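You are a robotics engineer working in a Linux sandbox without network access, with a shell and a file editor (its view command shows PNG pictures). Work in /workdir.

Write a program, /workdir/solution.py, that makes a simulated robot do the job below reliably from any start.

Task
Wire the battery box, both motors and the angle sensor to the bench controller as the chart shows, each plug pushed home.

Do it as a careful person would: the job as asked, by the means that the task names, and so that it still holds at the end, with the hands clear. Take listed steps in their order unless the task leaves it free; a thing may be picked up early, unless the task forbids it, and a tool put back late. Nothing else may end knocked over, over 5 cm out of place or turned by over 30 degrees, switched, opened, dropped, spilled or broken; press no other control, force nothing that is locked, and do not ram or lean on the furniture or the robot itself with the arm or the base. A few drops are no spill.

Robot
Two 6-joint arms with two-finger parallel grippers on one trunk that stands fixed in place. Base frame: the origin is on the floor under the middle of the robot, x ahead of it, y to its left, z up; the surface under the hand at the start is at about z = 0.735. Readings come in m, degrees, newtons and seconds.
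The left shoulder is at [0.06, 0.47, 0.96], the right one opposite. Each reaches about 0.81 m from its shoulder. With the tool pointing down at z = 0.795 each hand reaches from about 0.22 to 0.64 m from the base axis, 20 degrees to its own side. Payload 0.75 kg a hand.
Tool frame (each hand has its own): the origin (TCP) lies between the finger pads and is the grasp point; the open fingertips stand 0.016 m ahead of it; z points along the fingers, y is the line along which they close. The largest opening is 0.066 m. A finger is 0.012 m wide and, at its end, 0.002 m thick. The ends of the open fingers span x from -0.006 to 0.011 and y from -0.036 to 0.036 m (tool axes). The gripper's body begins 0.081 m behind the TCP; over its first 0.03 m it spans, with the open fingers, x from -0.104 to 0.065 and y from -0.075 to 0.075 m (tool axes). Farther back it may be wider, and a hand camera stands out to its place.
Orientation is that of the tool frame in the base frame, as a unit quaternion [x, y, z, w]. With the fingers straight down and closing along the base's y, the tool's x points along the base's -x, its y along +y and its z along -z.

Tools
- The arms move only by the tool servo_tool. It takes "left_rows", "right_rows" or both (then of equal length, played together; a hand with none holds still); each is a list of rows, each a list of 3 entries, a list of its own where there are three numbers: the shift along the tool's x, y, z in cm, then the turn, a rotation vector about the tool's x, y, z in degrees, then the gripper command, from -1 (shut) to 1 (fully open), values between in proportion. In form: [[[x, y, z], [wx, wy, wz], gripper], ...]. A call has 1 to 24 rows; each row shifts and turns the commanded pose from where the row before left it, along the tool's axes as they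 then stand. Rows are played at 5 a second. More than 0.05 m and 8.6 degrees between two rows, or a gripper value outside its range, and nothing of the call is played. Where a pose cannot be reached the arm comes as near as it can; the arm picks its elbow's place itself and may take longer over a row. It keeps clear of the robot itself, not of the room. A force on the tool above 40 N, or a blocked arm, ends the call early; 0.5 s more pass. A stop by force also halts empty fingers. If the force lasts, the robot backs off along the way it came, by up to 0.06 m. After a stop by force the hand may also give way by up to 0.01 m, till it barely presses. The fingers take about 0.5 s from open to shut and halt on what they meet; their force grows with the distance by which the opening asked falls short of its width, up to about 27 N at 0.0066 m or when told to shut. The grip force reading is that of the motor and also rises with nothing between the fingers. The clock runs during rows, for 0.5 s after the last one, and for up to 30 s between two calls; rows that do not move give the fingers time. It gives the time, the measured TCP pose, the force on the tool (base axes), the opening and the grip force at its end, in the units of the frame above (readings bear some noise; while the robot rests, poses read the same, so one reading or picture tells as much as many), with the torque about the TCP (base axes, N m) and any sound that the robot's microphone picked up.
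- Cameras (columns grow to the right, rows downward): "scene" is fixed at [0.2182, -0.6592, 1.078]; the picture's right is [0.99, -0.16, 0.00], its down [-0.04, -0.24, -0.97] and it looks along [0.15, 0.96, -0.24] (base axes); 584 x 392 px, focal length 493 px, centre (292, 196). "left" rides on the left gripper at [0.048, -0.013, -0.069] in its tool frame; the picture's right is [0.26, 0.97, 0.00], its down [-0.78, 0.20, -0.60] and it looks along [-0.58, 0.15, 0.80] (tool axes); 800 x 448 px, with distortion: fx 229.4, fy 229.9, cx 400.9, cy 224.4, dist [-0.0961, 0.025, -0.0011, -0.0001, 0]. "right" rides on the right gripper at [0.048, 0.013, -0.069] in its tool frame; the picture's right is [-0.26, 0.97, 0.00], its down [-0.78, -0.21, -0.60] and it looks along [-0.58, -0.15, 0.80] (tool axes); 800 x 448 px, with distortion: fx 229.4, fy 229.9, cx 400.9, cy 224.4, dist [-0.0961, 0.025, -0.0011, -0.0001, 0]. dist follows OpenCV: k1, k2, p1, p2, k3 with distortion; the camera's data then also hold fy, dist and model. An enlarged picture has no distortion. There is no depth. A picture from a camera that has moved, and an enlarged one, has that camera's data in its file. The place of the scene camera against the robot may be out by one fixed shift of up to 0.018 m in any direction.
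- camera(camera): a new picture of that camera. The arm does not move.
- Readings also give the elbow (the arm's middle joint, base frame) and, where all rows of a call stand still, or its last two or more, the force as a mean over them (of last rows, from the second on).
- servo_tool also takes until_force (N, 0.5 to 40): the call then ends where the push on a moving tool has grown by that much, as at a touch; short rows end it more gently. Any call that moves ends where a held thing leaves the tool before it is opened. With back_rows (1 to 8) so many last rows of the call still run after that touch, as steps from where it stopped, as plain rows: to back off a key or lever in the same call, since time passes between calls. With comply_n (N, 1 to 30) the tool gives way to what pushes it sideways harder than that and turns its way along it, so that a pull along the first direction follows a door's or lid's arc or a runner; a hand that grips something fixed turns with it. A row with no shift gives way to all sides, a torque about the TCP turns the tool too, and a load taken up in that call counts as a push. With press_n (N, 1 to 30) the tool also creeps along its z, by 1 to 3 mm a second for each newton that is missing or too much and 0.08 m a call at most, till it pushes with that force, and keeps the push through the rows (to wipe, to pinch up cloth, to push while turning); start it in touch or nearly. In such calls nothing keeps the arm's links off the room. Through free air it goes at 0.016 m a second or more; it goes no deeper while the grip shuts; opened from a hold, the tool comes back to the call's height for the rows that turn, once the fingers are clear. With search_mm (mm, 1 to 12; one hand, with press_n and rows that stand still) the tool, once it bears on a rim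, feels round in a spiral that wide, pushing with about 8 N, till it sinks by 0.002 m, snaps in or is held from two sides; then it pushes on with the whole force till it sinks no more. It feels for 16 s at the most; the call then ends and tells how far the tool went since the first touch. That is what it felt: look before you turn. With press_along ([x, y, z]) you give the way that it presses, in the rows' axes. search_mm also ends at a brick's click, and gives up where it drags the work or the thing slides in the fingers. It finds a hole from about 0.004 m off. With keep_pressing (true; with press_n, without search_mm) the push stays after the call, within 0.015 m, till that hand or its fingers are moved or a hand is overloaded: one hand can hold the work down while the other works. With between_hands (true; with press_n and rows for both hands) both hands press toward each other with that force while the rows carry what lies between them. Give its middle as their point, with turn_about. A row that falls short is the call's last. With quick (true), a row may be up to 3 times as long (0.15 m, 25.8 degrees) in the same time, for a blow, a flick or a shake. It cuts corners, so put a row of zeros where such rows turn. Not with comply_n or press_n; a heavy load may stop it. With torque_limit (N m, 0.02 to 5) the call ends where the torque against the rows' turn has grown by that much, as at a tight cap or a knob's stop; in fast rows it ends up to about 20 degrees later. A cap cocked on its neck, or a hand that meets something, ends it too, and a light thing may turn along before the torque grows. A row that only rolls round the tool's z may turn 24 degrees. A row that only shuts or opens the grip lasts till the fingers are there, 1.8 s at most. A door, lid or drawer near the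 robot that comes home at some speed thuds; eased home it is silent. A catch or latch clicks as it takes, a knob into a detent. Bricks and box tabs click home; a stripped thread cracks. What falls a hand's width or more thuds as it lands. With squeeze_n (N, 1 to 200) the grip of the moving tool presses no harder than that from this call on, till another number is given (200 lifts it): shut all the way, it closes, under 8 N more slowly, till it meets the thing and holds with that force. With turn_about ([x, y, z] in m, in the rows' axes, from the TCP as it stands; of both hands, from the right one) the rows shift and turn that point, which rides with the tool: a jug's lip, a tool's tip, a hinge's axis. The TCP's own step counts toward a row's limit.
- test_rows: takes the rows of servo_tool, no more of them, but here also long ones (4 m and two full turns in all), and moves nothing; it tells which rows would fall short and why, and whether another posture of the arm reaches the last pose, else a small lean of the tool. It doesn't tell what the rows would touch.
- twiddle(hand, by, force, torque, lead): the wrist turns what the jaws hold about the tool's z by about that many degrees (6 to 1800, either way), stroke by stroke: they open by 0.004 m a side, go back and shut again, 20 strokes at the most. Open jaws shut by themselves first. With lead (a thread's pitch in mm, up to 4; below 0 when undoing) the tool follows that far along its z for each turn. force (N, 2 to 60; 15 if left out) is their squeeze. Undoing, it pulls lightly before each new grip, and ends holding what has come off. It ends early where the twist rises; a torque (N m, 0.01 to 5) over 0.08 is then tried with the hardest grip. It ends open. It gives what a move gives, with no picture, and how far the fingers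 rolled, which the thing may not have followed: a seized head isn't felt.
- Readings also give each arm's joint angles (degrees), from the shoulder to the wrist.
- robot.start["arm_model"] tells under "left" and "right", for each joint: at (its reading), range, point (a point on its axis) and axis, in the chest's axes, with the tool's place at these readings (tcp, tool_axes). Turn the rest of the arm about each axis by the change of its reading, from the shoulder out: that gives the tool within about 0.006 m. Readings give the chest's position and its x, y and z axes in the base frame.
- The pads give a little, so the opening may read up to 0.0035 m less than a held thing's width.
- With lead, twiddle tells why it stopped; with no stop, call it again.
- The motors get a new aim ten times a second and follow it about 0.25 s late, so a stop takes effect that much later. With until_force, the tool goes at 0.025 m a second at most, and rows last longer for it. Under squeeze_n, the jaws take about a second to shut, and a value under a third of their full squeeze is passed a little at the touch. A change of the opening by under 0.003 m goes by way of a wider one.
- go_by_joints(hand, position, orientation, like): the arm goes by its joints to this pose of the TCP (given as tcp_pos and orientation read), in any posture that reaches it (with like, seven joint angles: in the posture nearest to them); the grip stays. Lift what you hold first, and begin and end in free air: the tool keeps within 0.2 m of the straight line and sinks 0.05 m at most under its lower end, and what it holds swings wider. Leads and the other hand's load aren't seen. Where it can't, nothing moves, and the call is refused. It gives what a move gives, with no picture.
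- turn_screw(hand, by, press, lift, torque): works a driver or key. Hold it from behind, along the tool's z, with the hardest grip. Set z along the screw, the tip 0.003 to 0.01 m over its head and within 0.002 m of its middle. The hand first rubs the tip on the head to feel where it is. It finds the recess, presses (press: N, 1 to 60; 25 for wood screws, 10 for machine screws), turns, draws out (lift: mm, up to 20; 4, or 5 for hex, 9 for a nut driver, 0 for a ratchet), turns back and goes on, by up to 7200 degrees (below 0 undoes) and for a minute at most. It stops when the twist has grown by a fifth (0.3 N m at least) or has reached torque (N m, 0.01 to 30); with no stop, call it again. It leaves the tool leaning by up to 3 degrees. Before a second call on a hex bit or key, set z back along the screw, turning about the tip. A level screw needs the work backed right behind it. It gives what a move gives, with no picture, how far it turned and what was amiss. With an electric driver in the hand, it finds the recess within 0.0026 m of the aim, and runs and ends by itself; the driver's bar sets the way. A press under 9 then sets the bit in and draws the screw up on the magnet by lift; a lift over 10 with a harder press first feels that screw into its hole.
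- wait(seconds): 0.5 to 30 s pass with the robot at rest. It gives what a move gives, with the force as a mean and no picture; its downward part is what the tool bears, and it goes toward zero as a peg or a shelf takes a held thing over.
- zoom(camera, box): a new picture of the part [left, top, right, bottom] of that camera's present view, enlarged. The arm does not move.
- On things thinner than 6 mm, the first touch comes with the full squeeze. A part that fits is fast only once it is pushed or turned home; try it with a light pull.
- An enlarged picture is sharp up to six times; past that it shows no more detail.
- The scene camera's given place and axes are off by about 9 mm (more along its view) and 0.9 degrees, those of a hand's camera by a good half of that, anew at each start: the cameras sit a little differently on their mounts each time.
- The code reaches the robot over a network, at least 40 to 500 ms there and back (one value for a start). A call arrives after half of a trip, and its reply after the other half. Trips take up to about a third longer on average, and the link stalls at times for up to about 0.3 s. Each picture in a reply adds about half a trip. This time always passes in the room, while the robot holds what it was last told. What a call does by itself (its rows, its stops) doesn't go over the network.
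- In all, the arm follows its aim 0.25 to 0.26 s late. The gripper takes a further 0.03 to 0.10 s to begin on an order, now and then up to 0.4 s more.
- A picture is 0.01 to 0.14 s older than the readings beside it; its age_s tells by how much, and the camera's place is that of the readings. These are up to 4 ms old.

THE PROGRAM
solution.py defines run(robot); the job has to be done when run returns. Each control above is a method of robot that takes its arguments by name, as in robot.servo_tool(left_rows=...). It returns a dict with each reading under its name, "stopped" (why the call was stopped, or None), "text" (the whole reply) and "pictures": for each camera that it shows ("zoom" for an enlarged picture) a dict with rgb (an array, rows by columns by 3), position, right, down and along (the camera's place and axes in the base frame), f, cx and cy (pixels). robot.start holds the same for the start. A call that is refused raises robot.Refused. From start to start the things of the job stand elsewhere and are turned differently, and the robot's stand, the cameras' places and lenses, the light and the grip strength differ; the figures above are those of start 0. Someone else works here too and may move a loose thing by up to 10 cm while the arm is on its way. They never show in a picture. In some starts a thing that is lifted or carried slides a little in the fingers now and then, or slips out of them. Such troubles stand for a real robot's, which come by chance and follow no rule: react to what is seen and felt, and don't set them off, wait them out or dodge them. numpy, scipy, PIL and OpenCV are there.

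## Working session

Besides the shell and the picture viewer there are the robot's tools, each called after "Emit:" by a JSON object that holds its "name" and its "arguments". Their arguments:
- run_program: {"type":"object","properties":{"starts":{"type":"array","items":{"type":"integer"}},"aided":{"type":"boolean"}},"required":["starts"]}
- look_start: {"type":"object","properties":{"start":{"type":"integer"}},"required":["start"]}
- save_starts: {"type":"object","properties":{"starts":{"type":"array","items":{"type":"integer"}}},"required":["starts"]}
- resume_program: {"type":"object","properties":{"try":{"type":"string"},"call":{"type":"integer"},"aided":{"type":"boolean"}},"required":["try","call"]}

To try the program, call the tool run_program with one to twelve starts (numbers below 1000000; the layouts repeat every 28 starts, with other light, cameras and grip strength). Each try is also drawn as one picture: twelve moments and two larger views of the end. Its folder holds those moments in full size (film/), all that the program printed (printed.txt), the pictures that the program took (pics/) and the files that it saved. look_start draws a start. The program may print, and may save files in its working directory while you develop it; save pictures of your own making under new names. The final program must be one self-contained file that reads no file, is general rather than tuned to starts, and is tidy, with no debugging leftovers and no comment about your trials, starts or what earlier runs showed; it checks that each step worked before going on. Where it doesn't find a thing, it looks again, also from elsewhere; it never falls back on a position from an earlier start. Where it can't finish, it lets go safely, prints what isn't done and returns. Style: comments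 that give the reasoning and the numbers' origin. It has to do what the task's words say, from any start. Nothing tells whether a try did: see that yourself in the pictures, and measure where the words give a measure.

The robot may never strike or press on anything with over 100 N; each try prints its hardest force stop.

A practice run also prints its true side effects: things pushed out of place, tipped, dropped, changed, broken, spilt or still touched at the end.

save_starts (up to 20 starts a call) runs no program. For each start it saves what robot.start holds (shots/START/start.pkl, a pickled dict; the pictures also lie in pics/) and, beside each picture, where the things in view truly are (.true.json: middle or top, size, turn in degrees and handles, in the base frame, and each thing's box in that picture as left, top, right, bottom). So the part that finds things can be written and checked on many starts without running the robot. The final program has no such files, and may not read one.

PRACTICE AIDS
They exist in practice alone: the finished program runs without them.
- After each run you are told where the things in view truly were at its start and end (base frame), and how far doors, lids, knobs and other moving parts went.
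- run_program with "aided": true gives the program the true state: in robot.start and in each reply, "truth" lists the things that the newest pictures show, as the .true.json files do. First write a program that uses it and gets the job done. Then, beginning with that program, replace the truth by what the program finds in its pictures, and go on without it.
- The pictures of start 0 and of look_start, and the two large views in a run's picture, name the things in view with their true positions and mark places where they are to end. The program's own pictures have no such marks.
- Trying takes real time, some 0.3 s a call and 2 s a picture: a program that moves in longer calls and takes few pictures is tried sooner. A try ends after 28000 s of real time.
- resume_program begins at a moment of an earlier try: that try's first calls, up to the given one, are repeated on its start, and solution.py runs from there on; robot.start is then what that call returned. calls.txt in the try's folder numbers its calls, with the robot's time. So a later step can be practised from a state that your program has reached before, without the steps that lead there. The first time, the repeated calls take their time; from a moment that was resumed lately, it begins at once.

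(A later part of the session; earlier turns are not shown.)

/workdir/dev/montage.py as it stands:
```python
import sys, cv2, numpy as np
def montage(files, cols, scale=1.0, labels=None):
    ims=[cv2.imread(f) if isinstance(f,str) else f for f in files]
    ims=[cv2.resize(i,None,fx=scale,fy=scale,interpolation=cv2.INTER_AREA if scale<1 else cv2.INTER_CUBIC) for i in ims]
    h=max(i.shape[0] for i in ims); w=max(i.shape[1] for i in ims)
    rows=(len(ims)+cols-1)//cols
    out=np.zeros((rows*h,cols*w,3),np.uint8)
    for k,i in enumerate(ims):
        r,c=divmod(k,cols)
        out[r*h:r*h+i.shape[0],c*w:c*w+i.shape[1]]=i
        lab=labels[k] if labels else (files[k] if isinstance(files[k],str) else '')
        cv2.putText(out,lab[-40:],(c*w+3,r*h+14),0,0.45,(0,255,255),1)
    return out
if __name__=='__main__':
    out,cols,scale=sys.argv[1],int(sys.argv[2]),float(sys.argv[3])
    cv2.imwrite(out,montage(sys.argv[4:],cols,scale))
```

View /workdir/view/scene_a.png

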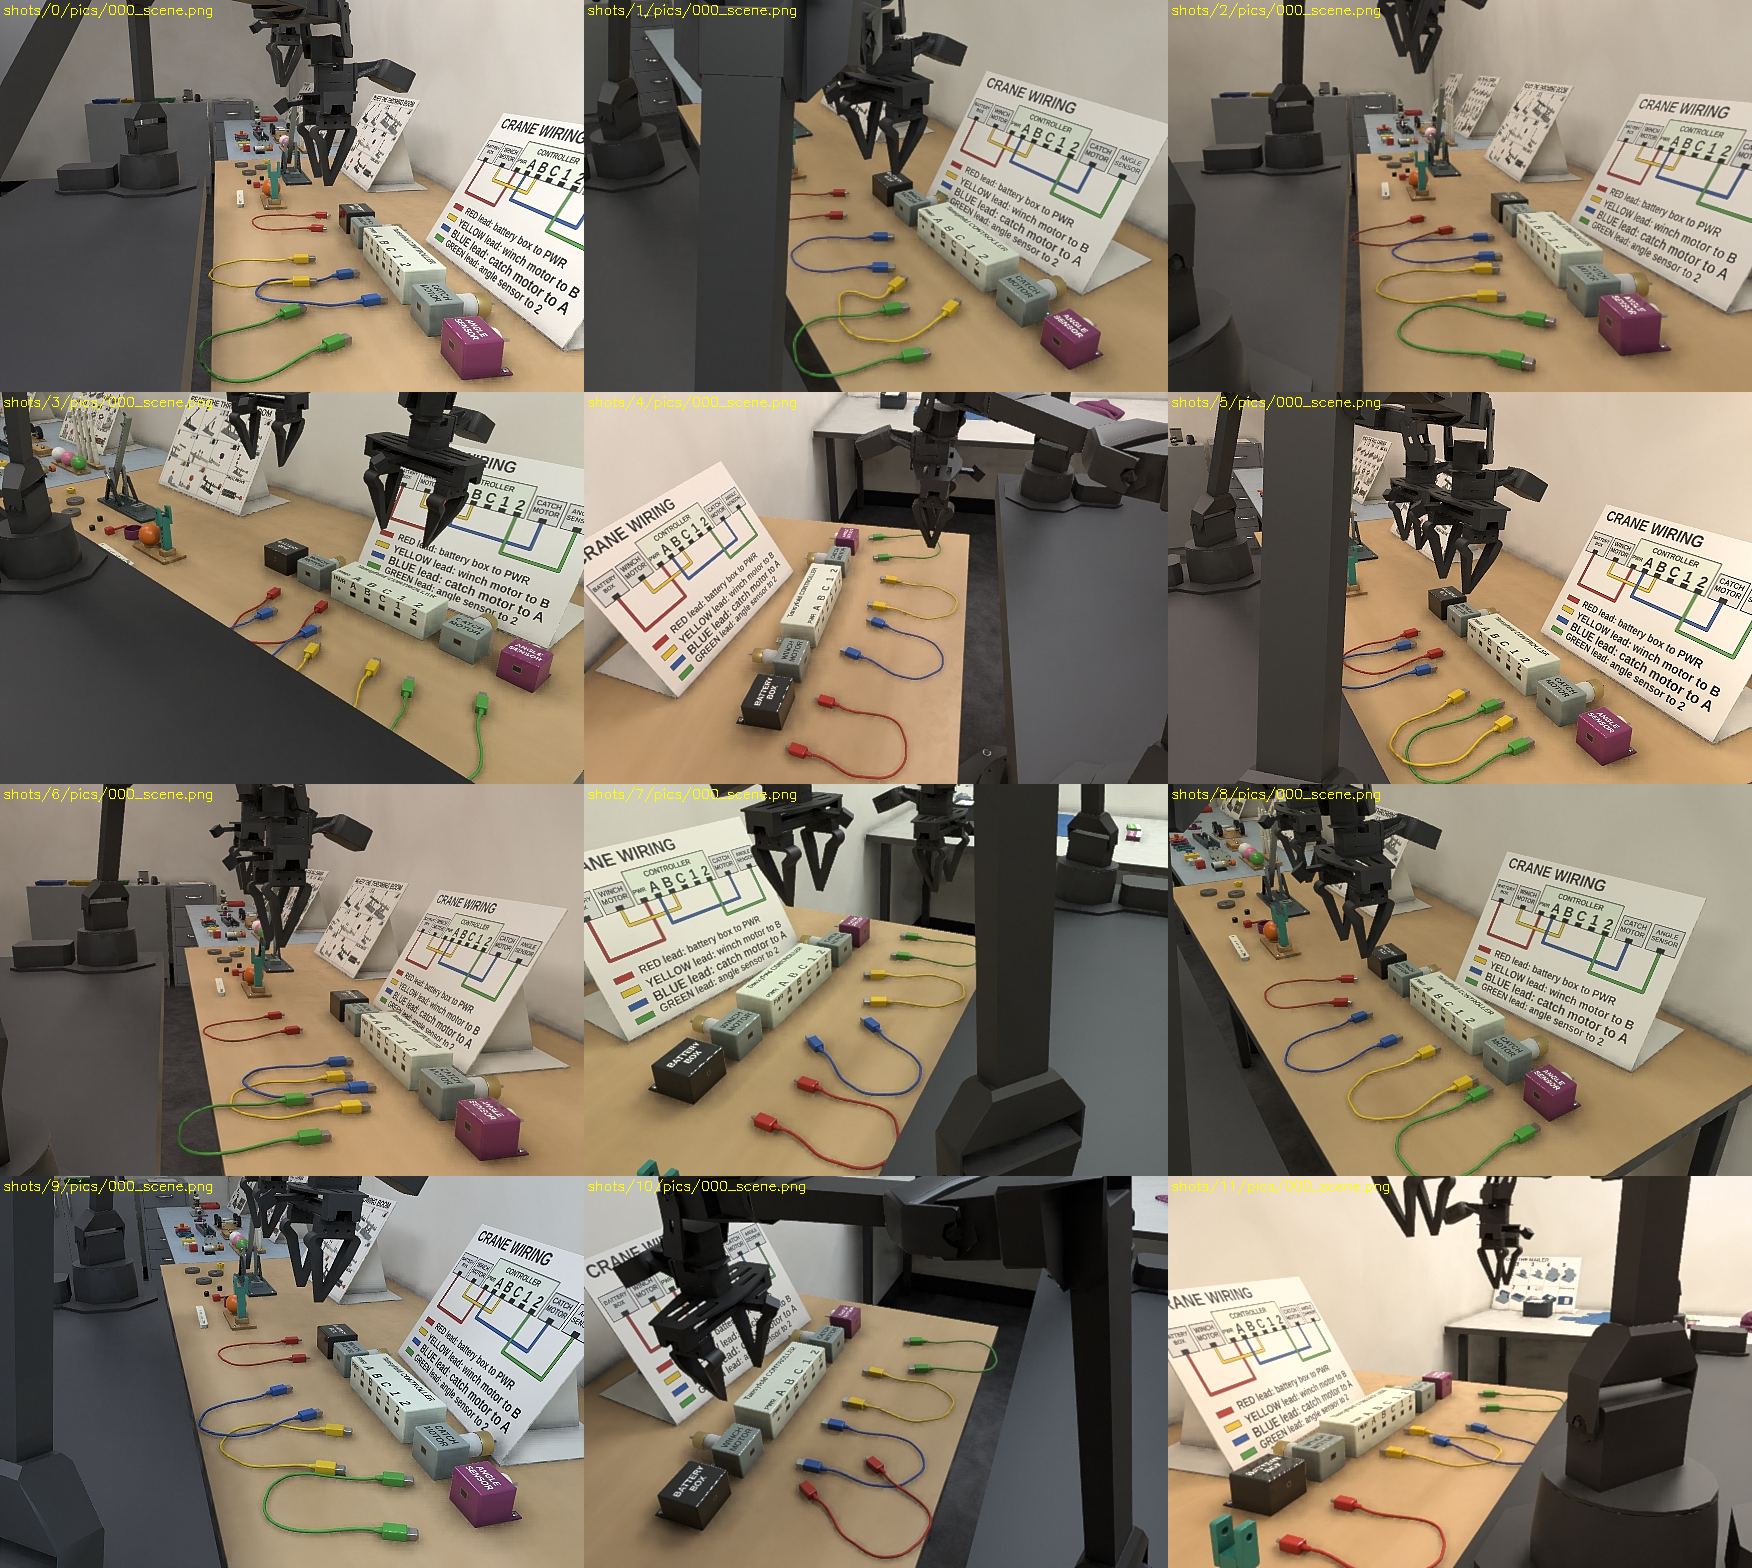

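View /workdir/view/left_a.png

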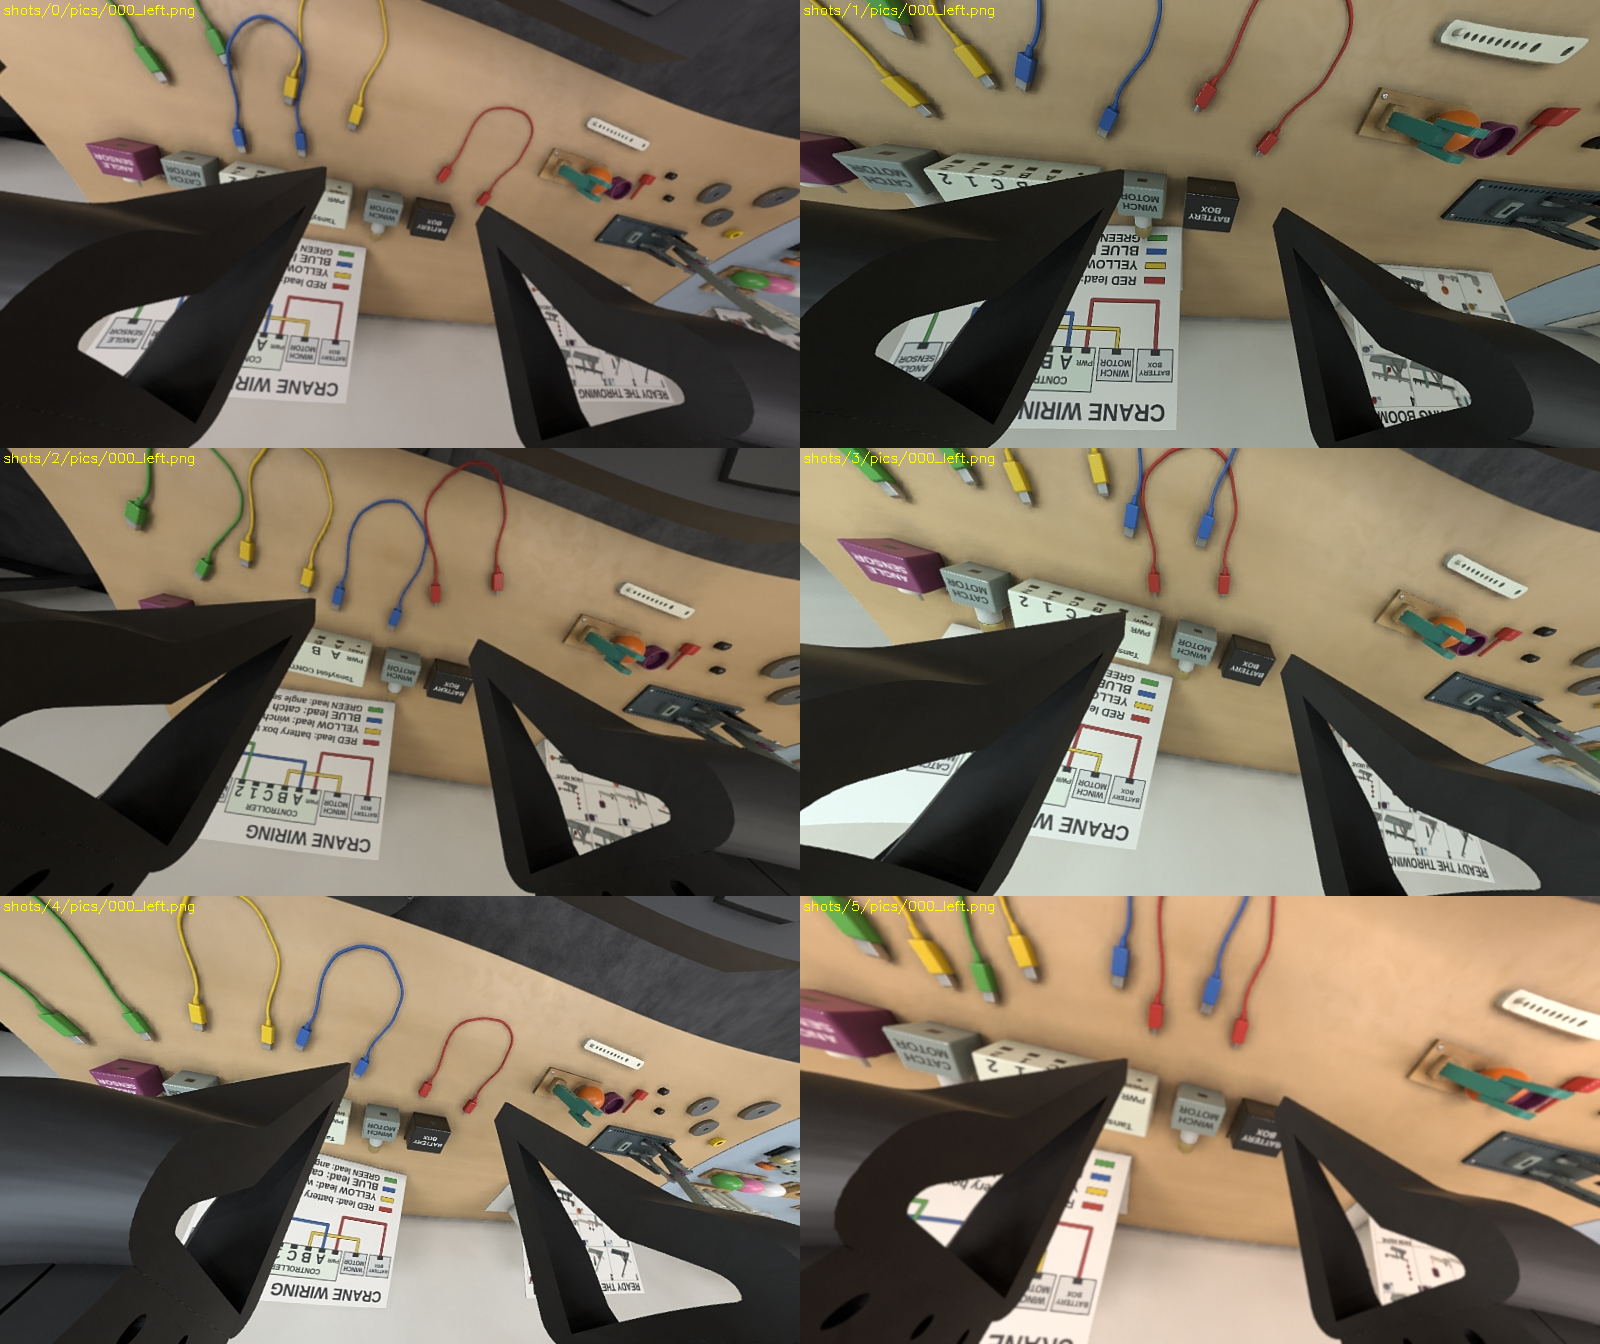

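View /workdir/view/right_a.png

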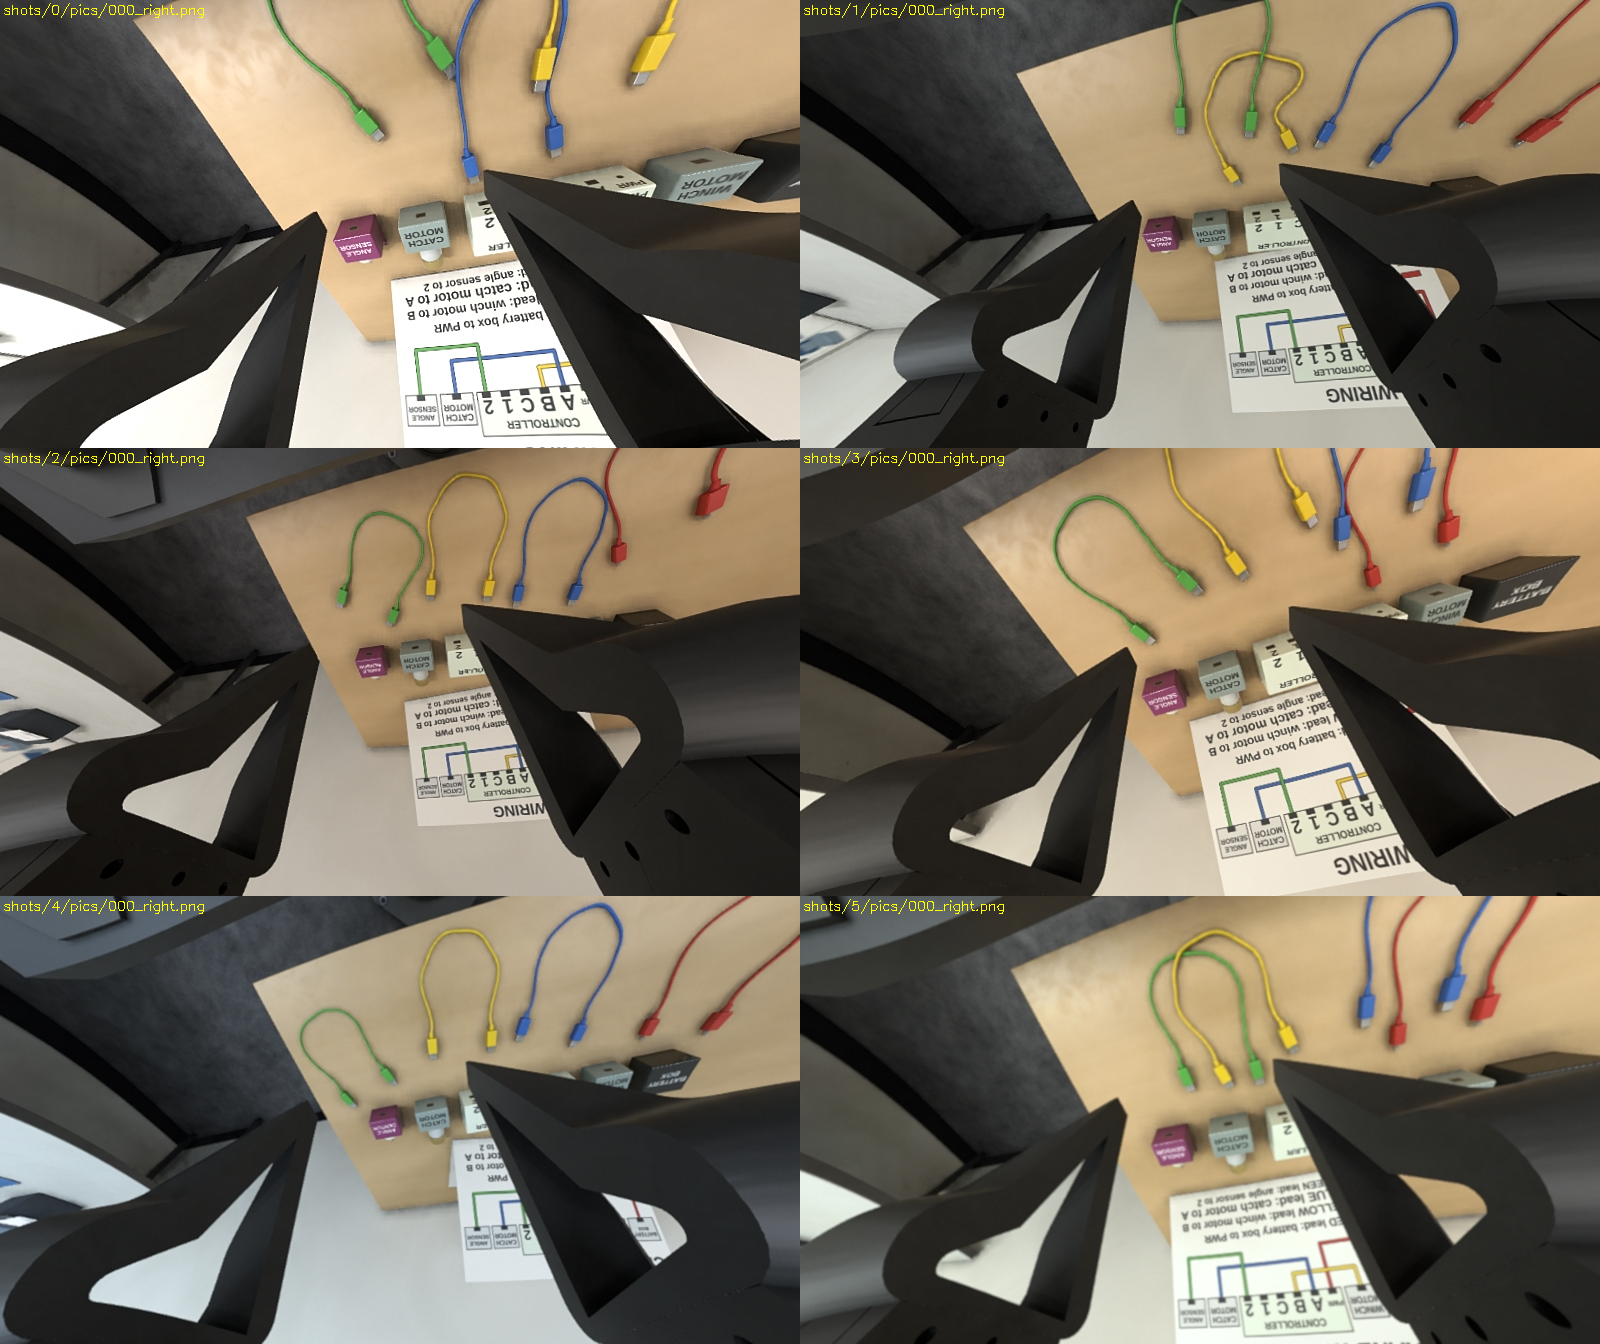

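```bash
cd /workdir; python3 dev/montage.py view/scene_b.png 4 0.85 $(for i in $(seq 12 27); do echo shots/$i/pics/000_scene.png; done)
python3 - <<'EOF'
import json,pickle,numpy as np
for s in range(28):
    d=pickle.load(open(f'shots/{s}/start.pkl','rb'))
    th={}
    for c in ['scene','left','right']:
        for t in json.load(open(f'shots/{s}/pics/000_{c}.true.json'))['things']:
            th[(t['name'],tuple(t['centre']))]=t
    print(s,'L',d['left_tcp_pos'],'R',d['right_tcp_pos'],'fL',d['pictures']['left']['f'],'fR',d['pictures']['right']['f'],d['pictures']['left']['rgb'].shape,'sc',d['pictures']['scene']['position'],d['pictures']['scene']['f'], np.round(d['chest position'],3))
    print('    ',' '.join(f"{k[0][0]}({t['centre'][0]:.2f},{t['centre'][1]:.2f},{t['centre'][2]:.3f},{t['yaw']:.0f})" for k,t in th.items() if 'plug' in k[0] or 'chart' in k[0]), set(k[0] for k in th if 'plug' not in k[0] and 'lead' not in k[0] and 'chart' not in k[0]))
EOF
```

```text
0 L [0.3341, 0.2523, 1.076] R [0.3494, -0.0357, 0.9637] fL 229.4 fR 229.4 (448, 800, 3) sc [ 0.2182 -0.6592  1.078 ] 492.6 [-0.   -0.    0.96]
     r(0.46,0.48,0.742,-107) r(0.42,0.38,0.742,-107) y(0.36,0.21,0.742,-99) y(0.34,0.11,0.742,-99) b(0.44,0.02,0.742,-82) b(0.42,0.12,0.742,-82) g(0.35,-0.09,0.742,-65) g(0.31,0.01,0.742,-65) w(0.73,0.06,0.868,-89) {'fork post'}
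1 L [0.4254, 0.2522, 0.9874] R [0.3347, -0.1098, 1.0301] fL 229.4 fR 229.4 (448, 800, 3) sc [ 0.0512 -0.6492  1.2641] 538.5 [-0.   -0.    0.96]
     r(0.47,0.35,0.742,-116) r(0.42,0.26,0.742,-116) y(0.42,-0.01,0.742,-65) y(0.46,-0.10,0.742,-65) b(0.42,0.05,0.742,-117) b(0.46,0.14,0.742,-117) g(0.36,-0.17,0.742,-103) g(0.38,-0.07,0.742,-103) w(0.75,0.05,0.868,-84) {'fork post', 'throwing ball', 'boom extension'}
2 L [0.3219, 0.1477, 1.06] R [0.2614, -0.1229, 1.092] fL 229.4 fR 229.4 (448, 800, 3) sc [ 0.2126 -0.8031  1.0594] 531.4 [0.   0.   0.96]
     r(0.32,0.30,0.742,-66) r(0.36,0.21,0.742,-70) y(0.39,-0.01,0.742,-100) y(0.37,-0.11,0.742,-100) b(0.41,0.05,0.742,-96) b(0.42,0.15,0.742,-98) g(0.36,-0.28,0.742,-123) g(0.42,-0.19,0.742,-123) {'fork post'}
3 L [0.3608, 0.2115, 1.0321] R [0.3396, -0.0951, 0.9949] fL 229.4 fR 229.4 (448, 800, 3) sc [-0.201  -0.4665  1.2211] 538.1 [ 0.   -0.    0.96]
     r(0.41,0.25,0.742,-76) r(0.44,0.15,0.742,-75) y(0.32,0.06,0.742,-70) y(0.36,-0.04,0.742,-70) b(0.36,0.11,0.742,-92) b(0.34,0.20,0.742,-92) g(0.40,-0.20,0.742,-64) g(0.36,-0.10,0.742,-64) w(0.71,0.01,0.868,-90) {'fork post'}
4 L [0.3179, 0.1561, 1.049] R [0.317, -0.1571, 1.0837] fL 229.4 fR 229.4 (448, 800, 3) sc [0.2921 0.7453 1.3493] 460.1 [0.   0.   0.96]
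     r(0.49,0.36,0.742,-100) r(0.48,0.25,0.742,-100) y(0.43,-0.03,0.742,-96) y(0.42,-0.13,0.742,-96) b(0.43,0.03,0.742,-108) b(0.46,0.13,0.742,-108) g(0.49,-0.32,0.742,-72) g(0.46,-0.22,0.742,-72) {'fork post'}
5 L [0.3872, 0.1559, 0.9659] R [0.3243, -0.1395, 0.999] fL 229.4 fR 229.4 (448, 800, 3) sc [ 0.0336 -0.7231  1.2102] 515.3 [ 0.   -0.    0.96]
     r(0.40,0.21,0.742,-86) r(0.41,0.10,0.742,-86) y(0.38,-0.05,0.742,-71) y(0.41,-0.15,0.742,-73) b(0.36,0.06,0.742,-91) b(0.36,0.16,0.742,-91) g(0.40,-0.20,0.742,-83) g(0.41,-0.10,0.742,-83) {'fork post'}
6 L [0.3257, 0.1368, 1.0309] R [0.3234, -0.1406, 0.9897] fL 229.4 fR 229.4 (448, 800, 3) sc [ 0.1868 -0.7704  1.0744] 538.5 [0.   0.   0.96]
     r(0.41,0.30,0.742,-82) r(0.42,0.20,0.742,-82) y(0.44,-0.03,0.742,-92) y(0.43,-0.13,0.742,-94) b(0.46,-0.08,0.742,-93) b(0.46,0.03,0.742,-91) g(0.35,-0.20,0.742,-90) g(0.36,-0.10,0.742,-89) {'fork post'}
7 L [0.3666, 0.2008, 1.025] R [0.2777, -0.0799, 0.9657] fL 229.4 fR 229.4 (448, 800, 3) sc [0.0467 0.745  1.2254] 538.5 [-0.   -0.    0.96]
     r(0.37,0.32,0.742,-95) r(0.36,0.23,0.742,-94) y(0.36,-0.02,0.742,-67) y(0.40,-0.12,0.742,-67) b(0.34,0.05,0.742,-122) b(0.40,0.14,0.742,-125) g(0.40,-0.32,0.742,-81) g(0.38,-0.22,0.742,-81) w(0.73,0.02,0.868,-101) {'fork post'}
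8 L [0.3739, 0.1862, 1.0201] R [0.3287, -0.128, 1.014] fL 229.4 fR 229.4 (448, 800, 3) sc [ 0.0899 -0.6993  1.2609] 525.6 [ 0.   -0.    0.96]
     r(0.47,0.28,0.742,-120) r(0.42,0.19,0.742,-120) y(0.47,-0.05,0.742,-88) y(0.48,-0.15,0.742,-88) b(0.44,0.02,0.742,-85) b(0.43,0.12,0.742,-85) g(0.49,-0.29,0.742,-87) g(0.48,-0.18,0.742,-88) {'fork post'}
9 L [0.327, 0.1358, 1.0316] R [0.3217, -0.1455, 1.0105] fL 229.4 fR 229.4 (448, 800, 3) sc [ 0.1451 -0.7097  1.1579] 534.2 [0.   0.   0.96]
     r(0.44,0.36,0.742,-97) r(0.42,0.26,0.742,-97) y(0.40,-0.04,0.742,-117) y(0.35,-0.13,0.742,-117) b(0.37,0.02,0.742,-76) b(0.35,0.12,0.742,-77) g(0.39,-0.27,0.742,-114) g(0.43,-0.18,0.742,-114) w(0.71,0.02,0.868,-96) {'fork post'}
10 L [0.4635, 0.3343, 0.9956] R [0.3422, -0.0819, 1.0186] fL 229.4 fR 229.4 (448, 800, 3) sc [0.1564 0.7599 1.3234] 538.5 [-0.   -0.    0.96]
     r(0.43,0.26,0.742,-121) r(0.35,0.18,0.742,-121) y(0.44,0.04,0.742,-90) y(0.44,-0.07,0.742,-90) b(0.45,0.11,0.742,-88) b(0.45,0.21,0.742,-88) g(0.40,-0.21,0.742,-68) g(0.36,-0.11,0.742,-68) {'fork post', 'throwing ball', 'boom extension'}
11 L [0.3323, 0.2551, 1.0969] R [0.3358, -0.1065, 1.0095] fL 229.4 fR 229.4 (448, 800, 3) sc [0.0375 0.8499 1.0738] 525.1 [ 0.   -0.    0.96]
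     r(0.41,0.42,0.742,-91) r(0.41,0.32,0.742,-91) y(0.43,0.14,0.742,-88) y(0.44,0.04,0.742,-86) b(0.35,-0.02,0.742,-105) b(0.39,0.06,0.742,-111) g(0.40,-0.24,0.742,-68) g(0.36,-0.15,0.742,-68) {'fork post'}
12 L [0.3122, 0.1678, 1.0899] R [0.2772, -0.0804, 1.0486] fL 229.4 fR 229.4 (448, 800, 3) sc [ 0.2223 -0.222   1.6941] 407.3 [-0.    0.    0.96]
     r(0.45,0.41,0.742,-106) r(0.42,0.31,0.742,-106) y(0.46,0.01,0.742,-76) y(0.49,-0.09,0.742,-76) b(0.47,0.11,0.742,-74) b(0.45,0.21,0.742,-74) g(0.41,-0.27,0.742,-115) g(0.46,-0.18,0.742,-115) set()
13 L [0.3676, 0.199, 1.0099] R [0.3472, -0.0536, 0.9975] fL 229.4 fR 229.4 (448, 800, 3) sc [0.1727 0.8754 1.1143] 532.6 [0.   0.   0.96]
     r(0.41,0.42,0.742,-91) r(0.41,0.32,0.742,-91) y(0.37,0.03,0.742,-65) y(0.41,-0.07,0.742,-65) b(0.43,0.11,0.742,-81) b(0.41,0.21,0.742,-81) g(0.32,-0.22,0.742,-119) g(0.38,-0.13,0.742,-116) w(0.73,0.15,0.868,-97) {'fork post'}
14 L [0.4008, 0.3223, 1.0565] R [0.3459, -0.0641, 0.9876] fL 229.4 fR 229.4 (448, 800, 3) sc [-0.1511 -0.4606  1.3457] 512.0 [ 0.   -0.    0.96]
     r(0.34,0.26,0.742,-79) r(0.36,0.16,0.742,-79) y(0.42,0.01,0.742,-111) y(0.38,-0.08,0.742,-111) b(0.43,0.11,0.742,-83) b(0.41,0.21,0.742,-83) g(0.36,-0.24,0.742,-101) g(0.38,-0.14,0.742,-101) w(0.71,0.12,0.868,-88) {'fork post', 'throwing ball'}
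15 L [0.4383, 0.3591, 1.0195] R [0.2819, -0.0582, 1.0183] fL 229.4 fR 229.4 (448, 800, 3) sc [ 0.1644 -0.7215  1.2512] 464.0 [-0.    0.    0.96]
     r(0.35,0.37,0.742,-94) r(0.34,0.26,0.742,-94) y(0.43,0.03,0.742,-106) y(0.41,-0.07,0.742,-106) b(0.39,0.12,0.742,-67) b(0.34,0.22,0.742,-67) g(0.44,-0.28,0.742,-64) g(0.39,-0.19,0.742,-64) {'fork post', 'throwing ball', 'boom extension'}
16 L [0.2663, 0.1145, 1.0794] R [0.3221, -0.1448, 1.0297] fL 229.4 fR 229.4 (448, 800, 3) sc [ 0.1185 -0.6422  1.3222] 523.3 [ 0.   -0.    0.96]
     r(0.41,0.33,0.742,-94) r(0.40,0.23,0.742,-94) y(0.40,-0.03,0.742,-77) y(0.42,-0.13,0.742,-77) b(0.36,0.06,0.742,-87) b(0.36,0.16,0.742,-87) g(0.41,-0.19,0.742,-104) g(0.44,-0.08,0.742,-100) set()
17 L [0.2624, 0.1234, 1.0794] R [0.2717, -0.0985, 1.0809] fL 229.4 fR 229.4 (448, 800, 3) sc [ 0.2288 -0.804   1.2041] 478.8 [-0.   -0.    0.96]
     r(0.38,0.31,0.742,-74) r(0.41,0.21,0.742,-74) y(0.38,-0.05,0.742,-64) y(0.42,-0.14,0.742,-64) b(0.37,0.02,0.742,-69) b(0.34,0.12,0.742,-69) g(0.41,-0.31,0.742,-81) g(0.39,-0.20,0.742,-81) set()
18 L [0.2613, 0.1261, 1.0943] R [0.3295, -0.1256, 1.0507] fL 229.4 fR 229.4 (448, 800, 3) sc [0.2376 0.0291 1.7463] 419.9 [0.   0.   0.96]
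     r(0.35,0.34,0.742,-57) r(0.41,0.26,0.742,-57) y(0.39,0.09,0.742,-110) y(0.34,0.00,0.742,-112) b(0.39,0.04,0.742,-89) b(0.36,0.15,0.742,-86) g(0.35,-0.31,0.742,-99) g(0.37,-0.21,0.742,-99) set()
19 L [0.3615, 0.2098, 1.0462] R [0.3176, -0.1558, 1.0426] fL 229.4 fR 229.4 (448, 800, 3) sc [ 0.2176 -0.6911  1.3459] 455.3 [-0.    0.    0.96]
     r(0.50,0.36,0.742,-112) r(0.46,0.27,0.742,-112) y(0.46,0.01,0.742,-90) y(0.46,-0.10,0.742,-90) b(0.41,0.06,0.742,-89) b(0.41,0.16,0.742,-89) g(0.40,-0.30,0.742,-75) g(0.37,-0.20,0.742,-75) {'fork post'}
20 L [0.2636, 0.12, 1.0672] R [0.3746, -0.1824, 0.9873] fL 229.4 fR 229.4 (448, 800, 3) sc [ 0.159  -0.7421  1.1723] 478.3 [-0.    0.    0.96]
     r(0.41,0.30,0.742,-61) r(0.46,0.21,0.742,-61) y(0.46,0.09,0.742,-95) y(0.45,-0.02,0.742,-96) b(0.43,0.04,0.742,-85) b(0.43,0.14,0.742,-82) g(0.34,-0.28,0.742,-116) g(0.39,-0.19,0.742,-116) set()
21 L [0.3406, 0.0936, 0.9867] R [0.2993, -0.1888, 1.0777] fL 229.4 fR 229.4 (448, 800, 3) sc [0.1424 0.6893 1.1284] 524.4 [-0.   -0.    0.96]
     r(0.49,0.22,0.742,-95) r(0.48,0.11,0.742,-95) y(0.46,-0.10,0.742,-80) y(0.47,-0.20,0.742,-83) b(0.49,-0.15,0.742,-79) b(0.43,-0.06,0.742,-76) g(0.37,-0.30,0.742,-98) g(0.39,-0.19,0.742,-99) {'fork post', 'throwing ball'}
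22 L [0.2817, 0.0644, 1.0478] R [0.3433, -0.2379, 1.063] fL 229.4 fR 229.4 (448, 800, 3) sc [0.313  0.6114 1.4686] 423.4 [0.   0.   0.96]
     r(0.40,0.30,0.742,-79) r(0.42,0.20,0.742,-79) y(0.31,-0.07,0.742,-54) y(0.38,-0.15,0.742,-50) b(0.42,0.02,0.742,-98) b(0.43,0.12,0.742,-98) g(0.29,-0.30,0.742,-130) g(0.36,-0.23,0.742,-125) set()
23 L [0.3385, 0.1007, 0.9994] R [0.3609, -0.2095, 1.0468] fL 229.4 fR 229.4 (448, 800, 3) sc [ 0.2443 -0.8405  1.2243] 473.4 [-0.   -0.    0.96]
     r(0.48,0.23,0.742,-89) r(0.48,0.12,0.742,-89) y(0.42,-0.12,0.742,-103) y(0.39,-0.22,0.742,-103) b(0.43,-0.02,0.742,-99) b(0.44,0.09,0.742,-99) g(0.34,-0.37,0.742,-105) g(0.37,-0.27,0.742,-105) {'fork post', 'throwing ball'}
24 L [0.341, 0.0924, 0.9653] R [0.4011, -0.3105, 1.0418] fL 229.4 fR 229.4 (448, 800, 3) sc [ 0.044  -0.832   1.1763] 538.5 [-0.    0.    0.96]
     r(0.36,0.17,0.742,-129) r(0.29,0.09,0.742,-129) y(0.39,-0.01,0.742,-63) y(0.44,-0.10,0.742,-61) b(0.41,-0.05,0.742,-92) b(0.41,0.05,0.742,-90) g(0.40,-0.40,0.742,-88) g(0.40,-0.29,0.742,-88) w(0.75,-0.15,0.868,-89) {'fork post', 'throwing ball'}
25 L [0.3645, 0.205, 1.0343] R [0.3285, -0.1302, 1.0502] fL 229.4 fR 229.4 (448, 800, 3) sc [0.0386 0.7086 1.2296] 538.5 [-0.    0.    0.96]
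     r(0.42,0.32,0.742,-86) r(0.43,0.21,0.742,-86) y(0.37,0.01,0.742,-103) y(0.34,-0.09,0.742,-103) b(0.44,-0.01,0.742,-55) b(0.38,0.07,0.742,-55) g(0.37,-0.30,0.742,-65) g(0.33,-0.21,0.742,-65) w(0.71,-0.10,0.868,-93) {'fork post'}
26 L [0.3463, 0.067, 0.9651] R [0.4344, -0.3255, 1.0175] fL 229.4 fR 229.4 (448, 800, 3) sc [ 0.1288 -0.8346  1.1119] 538.5 [0.   0.   0.96]
     r(0.31,0.22,0.742,-61) r(0.36,0.13,0.742,-60) y(0.41,-0.10,0.742,-79) y(0.43,-0.20,0.742,-79) b(0.40,-0.03,0.742,-89) b(0.40,0.08,0.742,-91) g(0.40,-0.38,0.742,-102) g(0.42,-0.28,0.742,-102) w(0.71,-0.07,0.868,-91) {'fork post'}
27 L [0.3197, 0.1519, 1.0206] R [0.3844, -0.1608, 0.9661] fL 229.4 fR 229.4 (448, 800, 3) sc [0.1585 0.8049 1.1419] 538.5 [-0.    0.    0.96]
     r(0.36,0.30,0.742,-119) r(0.30,0.21,0.742,-119) y(0.34,-0.04,0.742,-78) y(0.36,-0.14,0.742,-79) b(0.34,0.04,0.742,-111) b(0.38,0.14,0.742,-111) g(0.36,-0.18,0.742,-82) g(0.37,-0.08,0.742,-80) w(0.64,0.11,0.868,-88) {'fork post'}
```

View /workdir/view/scene_b.png

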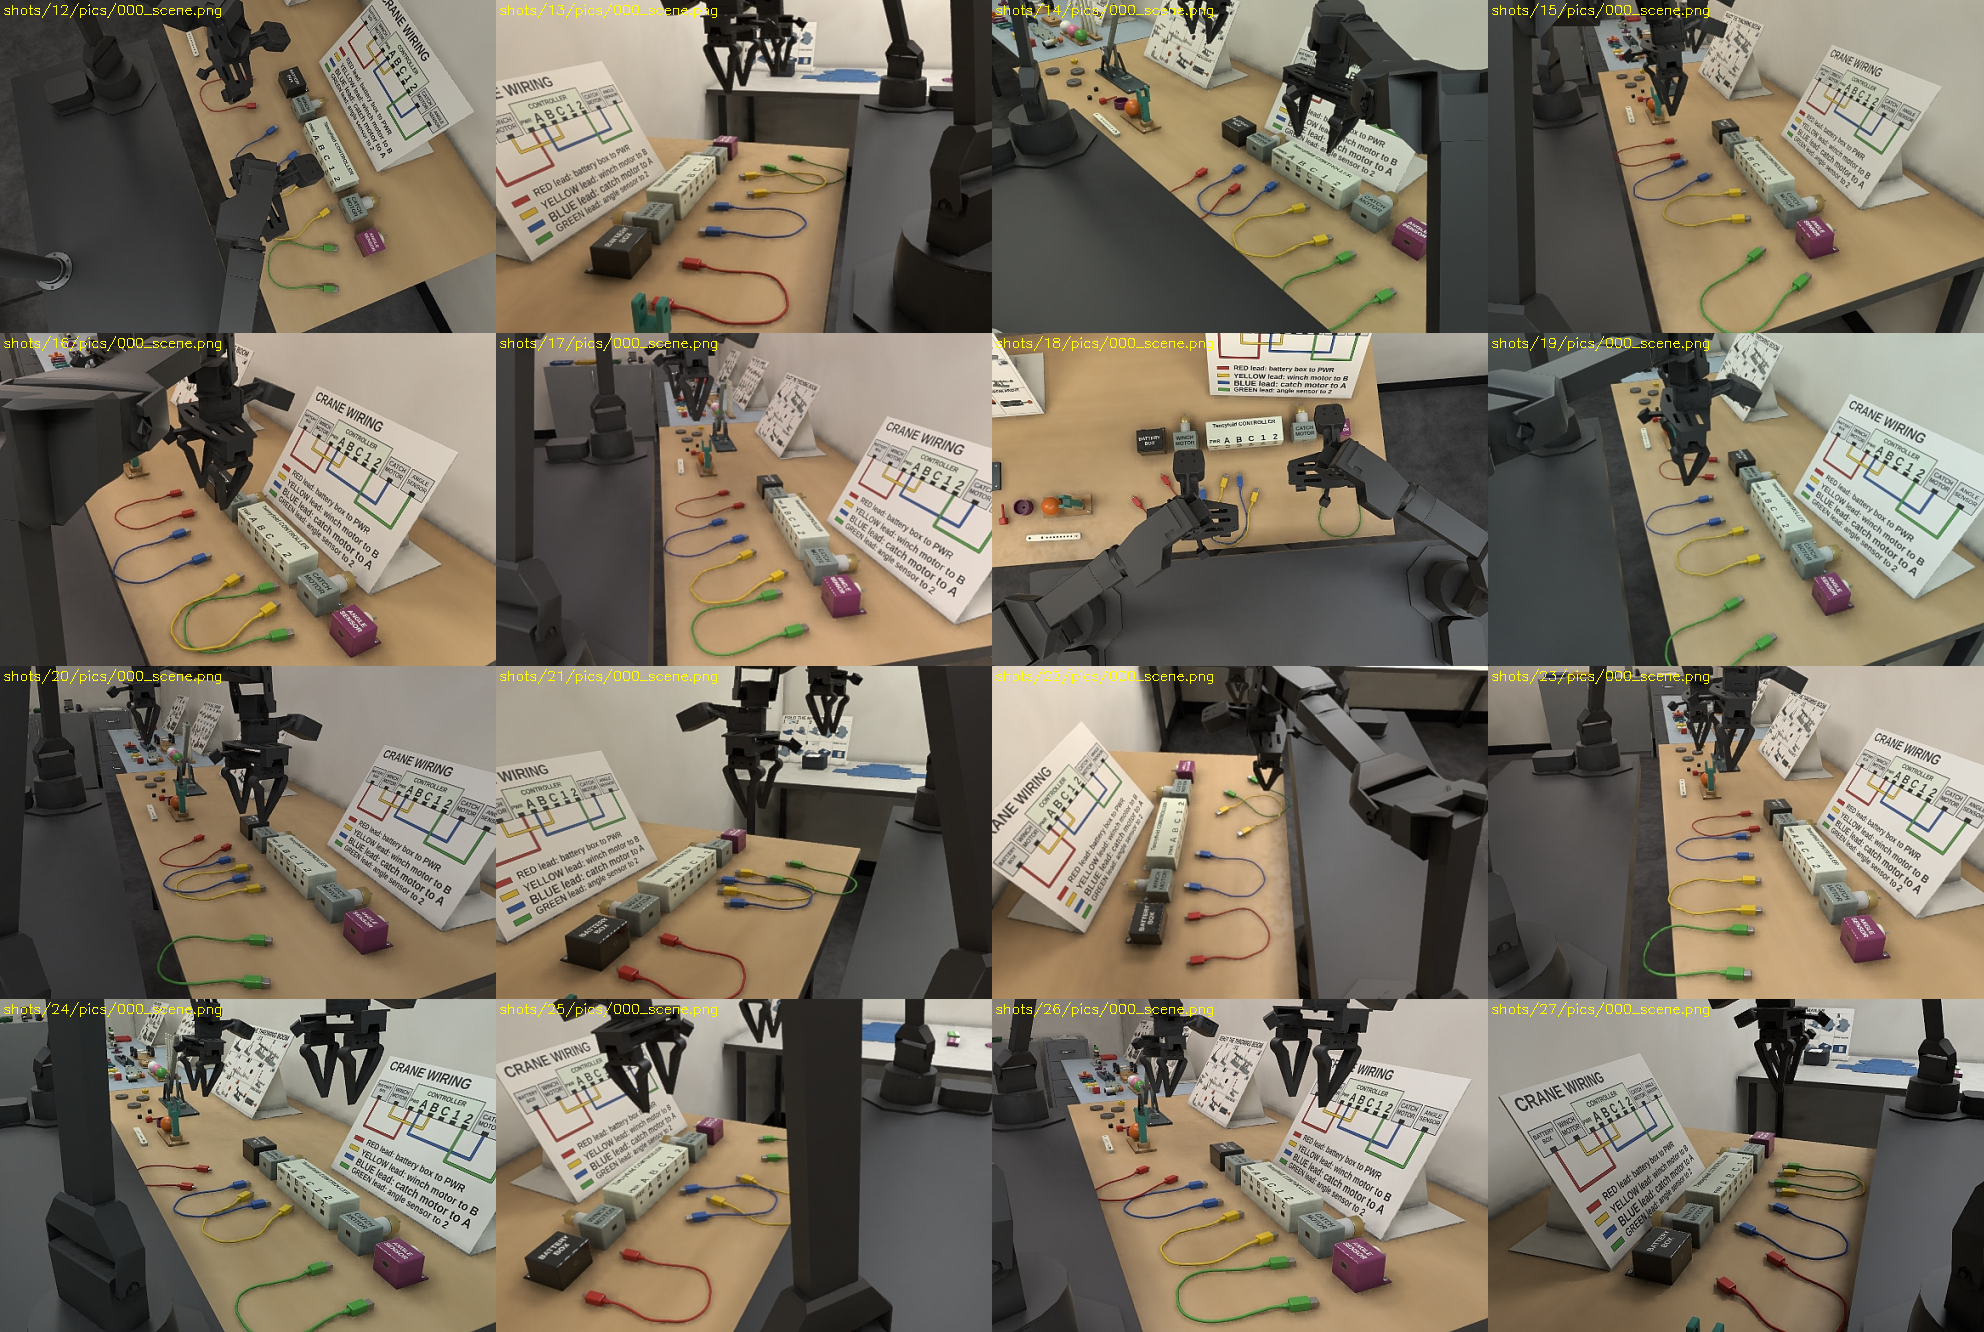

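```bash
cd /workdir; cat > solution.py <<'EOF'
import numpy as np, time, os, pickle
from scipy.spatial.transform import Rotation as Rot
np.set_printoptions(precision=4, suppress=True, linewidth=200)
DOWN = np.diag([-1.0, 1.0, -1.0])
class Arm:
    def __init__(s, robot, side):
        s.robot, s.side = robot, side
        s.read(robot.start); s.cp, s.cR = s.p.copy(), s.R.copy(); s.grip = 1.0
    def read(s, r):
        s.r = r
        s.p = np.array(r[s.side+'_tcp_pos']); s.R = Rot.from_quat(r[s.side+'_orientation']).as_matrix()
        s.F = np.array(r[s.side+'_wrist_force'])
    def move(s, p, R=None, step=0.03, still=0, **kw):
        R = s.cR if R is None else R
        p = np.array(p, float)
        w = Rot.from_matrix(s.cR.T @ R).as_rotvec()
        n = int(max(1, np.ceil(np.linalg.norm(p - s.cp)/step), np.ceil(np.degrees(np.linalg.norm(w))/8)))
        rows = []; Rk = s.cR
        for k in range(n):
            rows.append([list(map(float, Rk.T @ (p - s.cp)/n*100)), list(map(float, np.degrees(w)/n)), s.grip])
            Rk = Rk @ Rot.from_rotvec(w/n).as_matrix()
        rows += [[[0,0,0],[0,0,0],s.grip]]*still
        t=time.time()
        r = s.robot.servo_tool(**{s.side+'_rows': rows}, **kw)
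        s.cp, s.cR = p, R
        s.read(r)
        print(s.side, 'cmd', p, 'err', (s.p-p)*1000, 'rot', np.degrees(Rot.from_matrix(s.R @ R.T).as_rotvec()), 'F', s.F, r['stopped'], list(r['pictures']), 'wall %.1f'%(time.time()-t), 't', r['time_s'])
        return r
def run(robot):
    print(os.getcwd(), [m for m in dir(robot) if not m.startswith('_')])
    print(robot.start.get('truth'))
    L = Arm(robot,'left'); Rr = Arm(robot,'right')
    r = Rr.move([0.33,-0.25,0.96], DOWN)
    print(r['text']); print(r.keys())
    for k in range(3): Rr.move(Rr.cp)
    L.move([0.44,0.2,0.90], DOWN)
    for k in range(2): L.move(L.cp)
    L.move([0.47,0.27,0.80], DOWN)
    r = robot.camera(camera='left'); print(r['text']); print(r.get('truth'))
    r = robot.zoom(camera='left', box=[300,120,500,300]); print(r['text']); print({k:(v if k!='rgb' else v.shape) for k,v in r['pictures']['zoom'].items()})
    L.move([0.47,0.17,0.80], DOWN)
    r = robot.zoom(camera='left', box=[250,120,550,300]); print({k:(v if k!='rgb' else v.shape) for k,v in r['pictures']['zoom'].items()})
    L.move([0.47,0.35,0.80], DOWN)
    r = robot.zoom(camera='left', box=[300,120,500,300])
    L.move([0.43,0.384,0.79], DOWN)
    r = robot.zoom(camera='left', box=[320,80,480,240])
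    L.move([0.37,0.208,0.79], DOWN)
    r = robot.zoom(camera='left', box=[320,80,480,240])
    for k in range(6): L.move(L.cp+[0,0.001,0])
    for k in range(6): L.move(L.cp+[0,-0.001,0])
    for k in range(6): L.move(L.cp+[0,0,0.001])
    r = robot.wait(seconds=1); print(r['text'])
EOF
```

```text
(no output)
```

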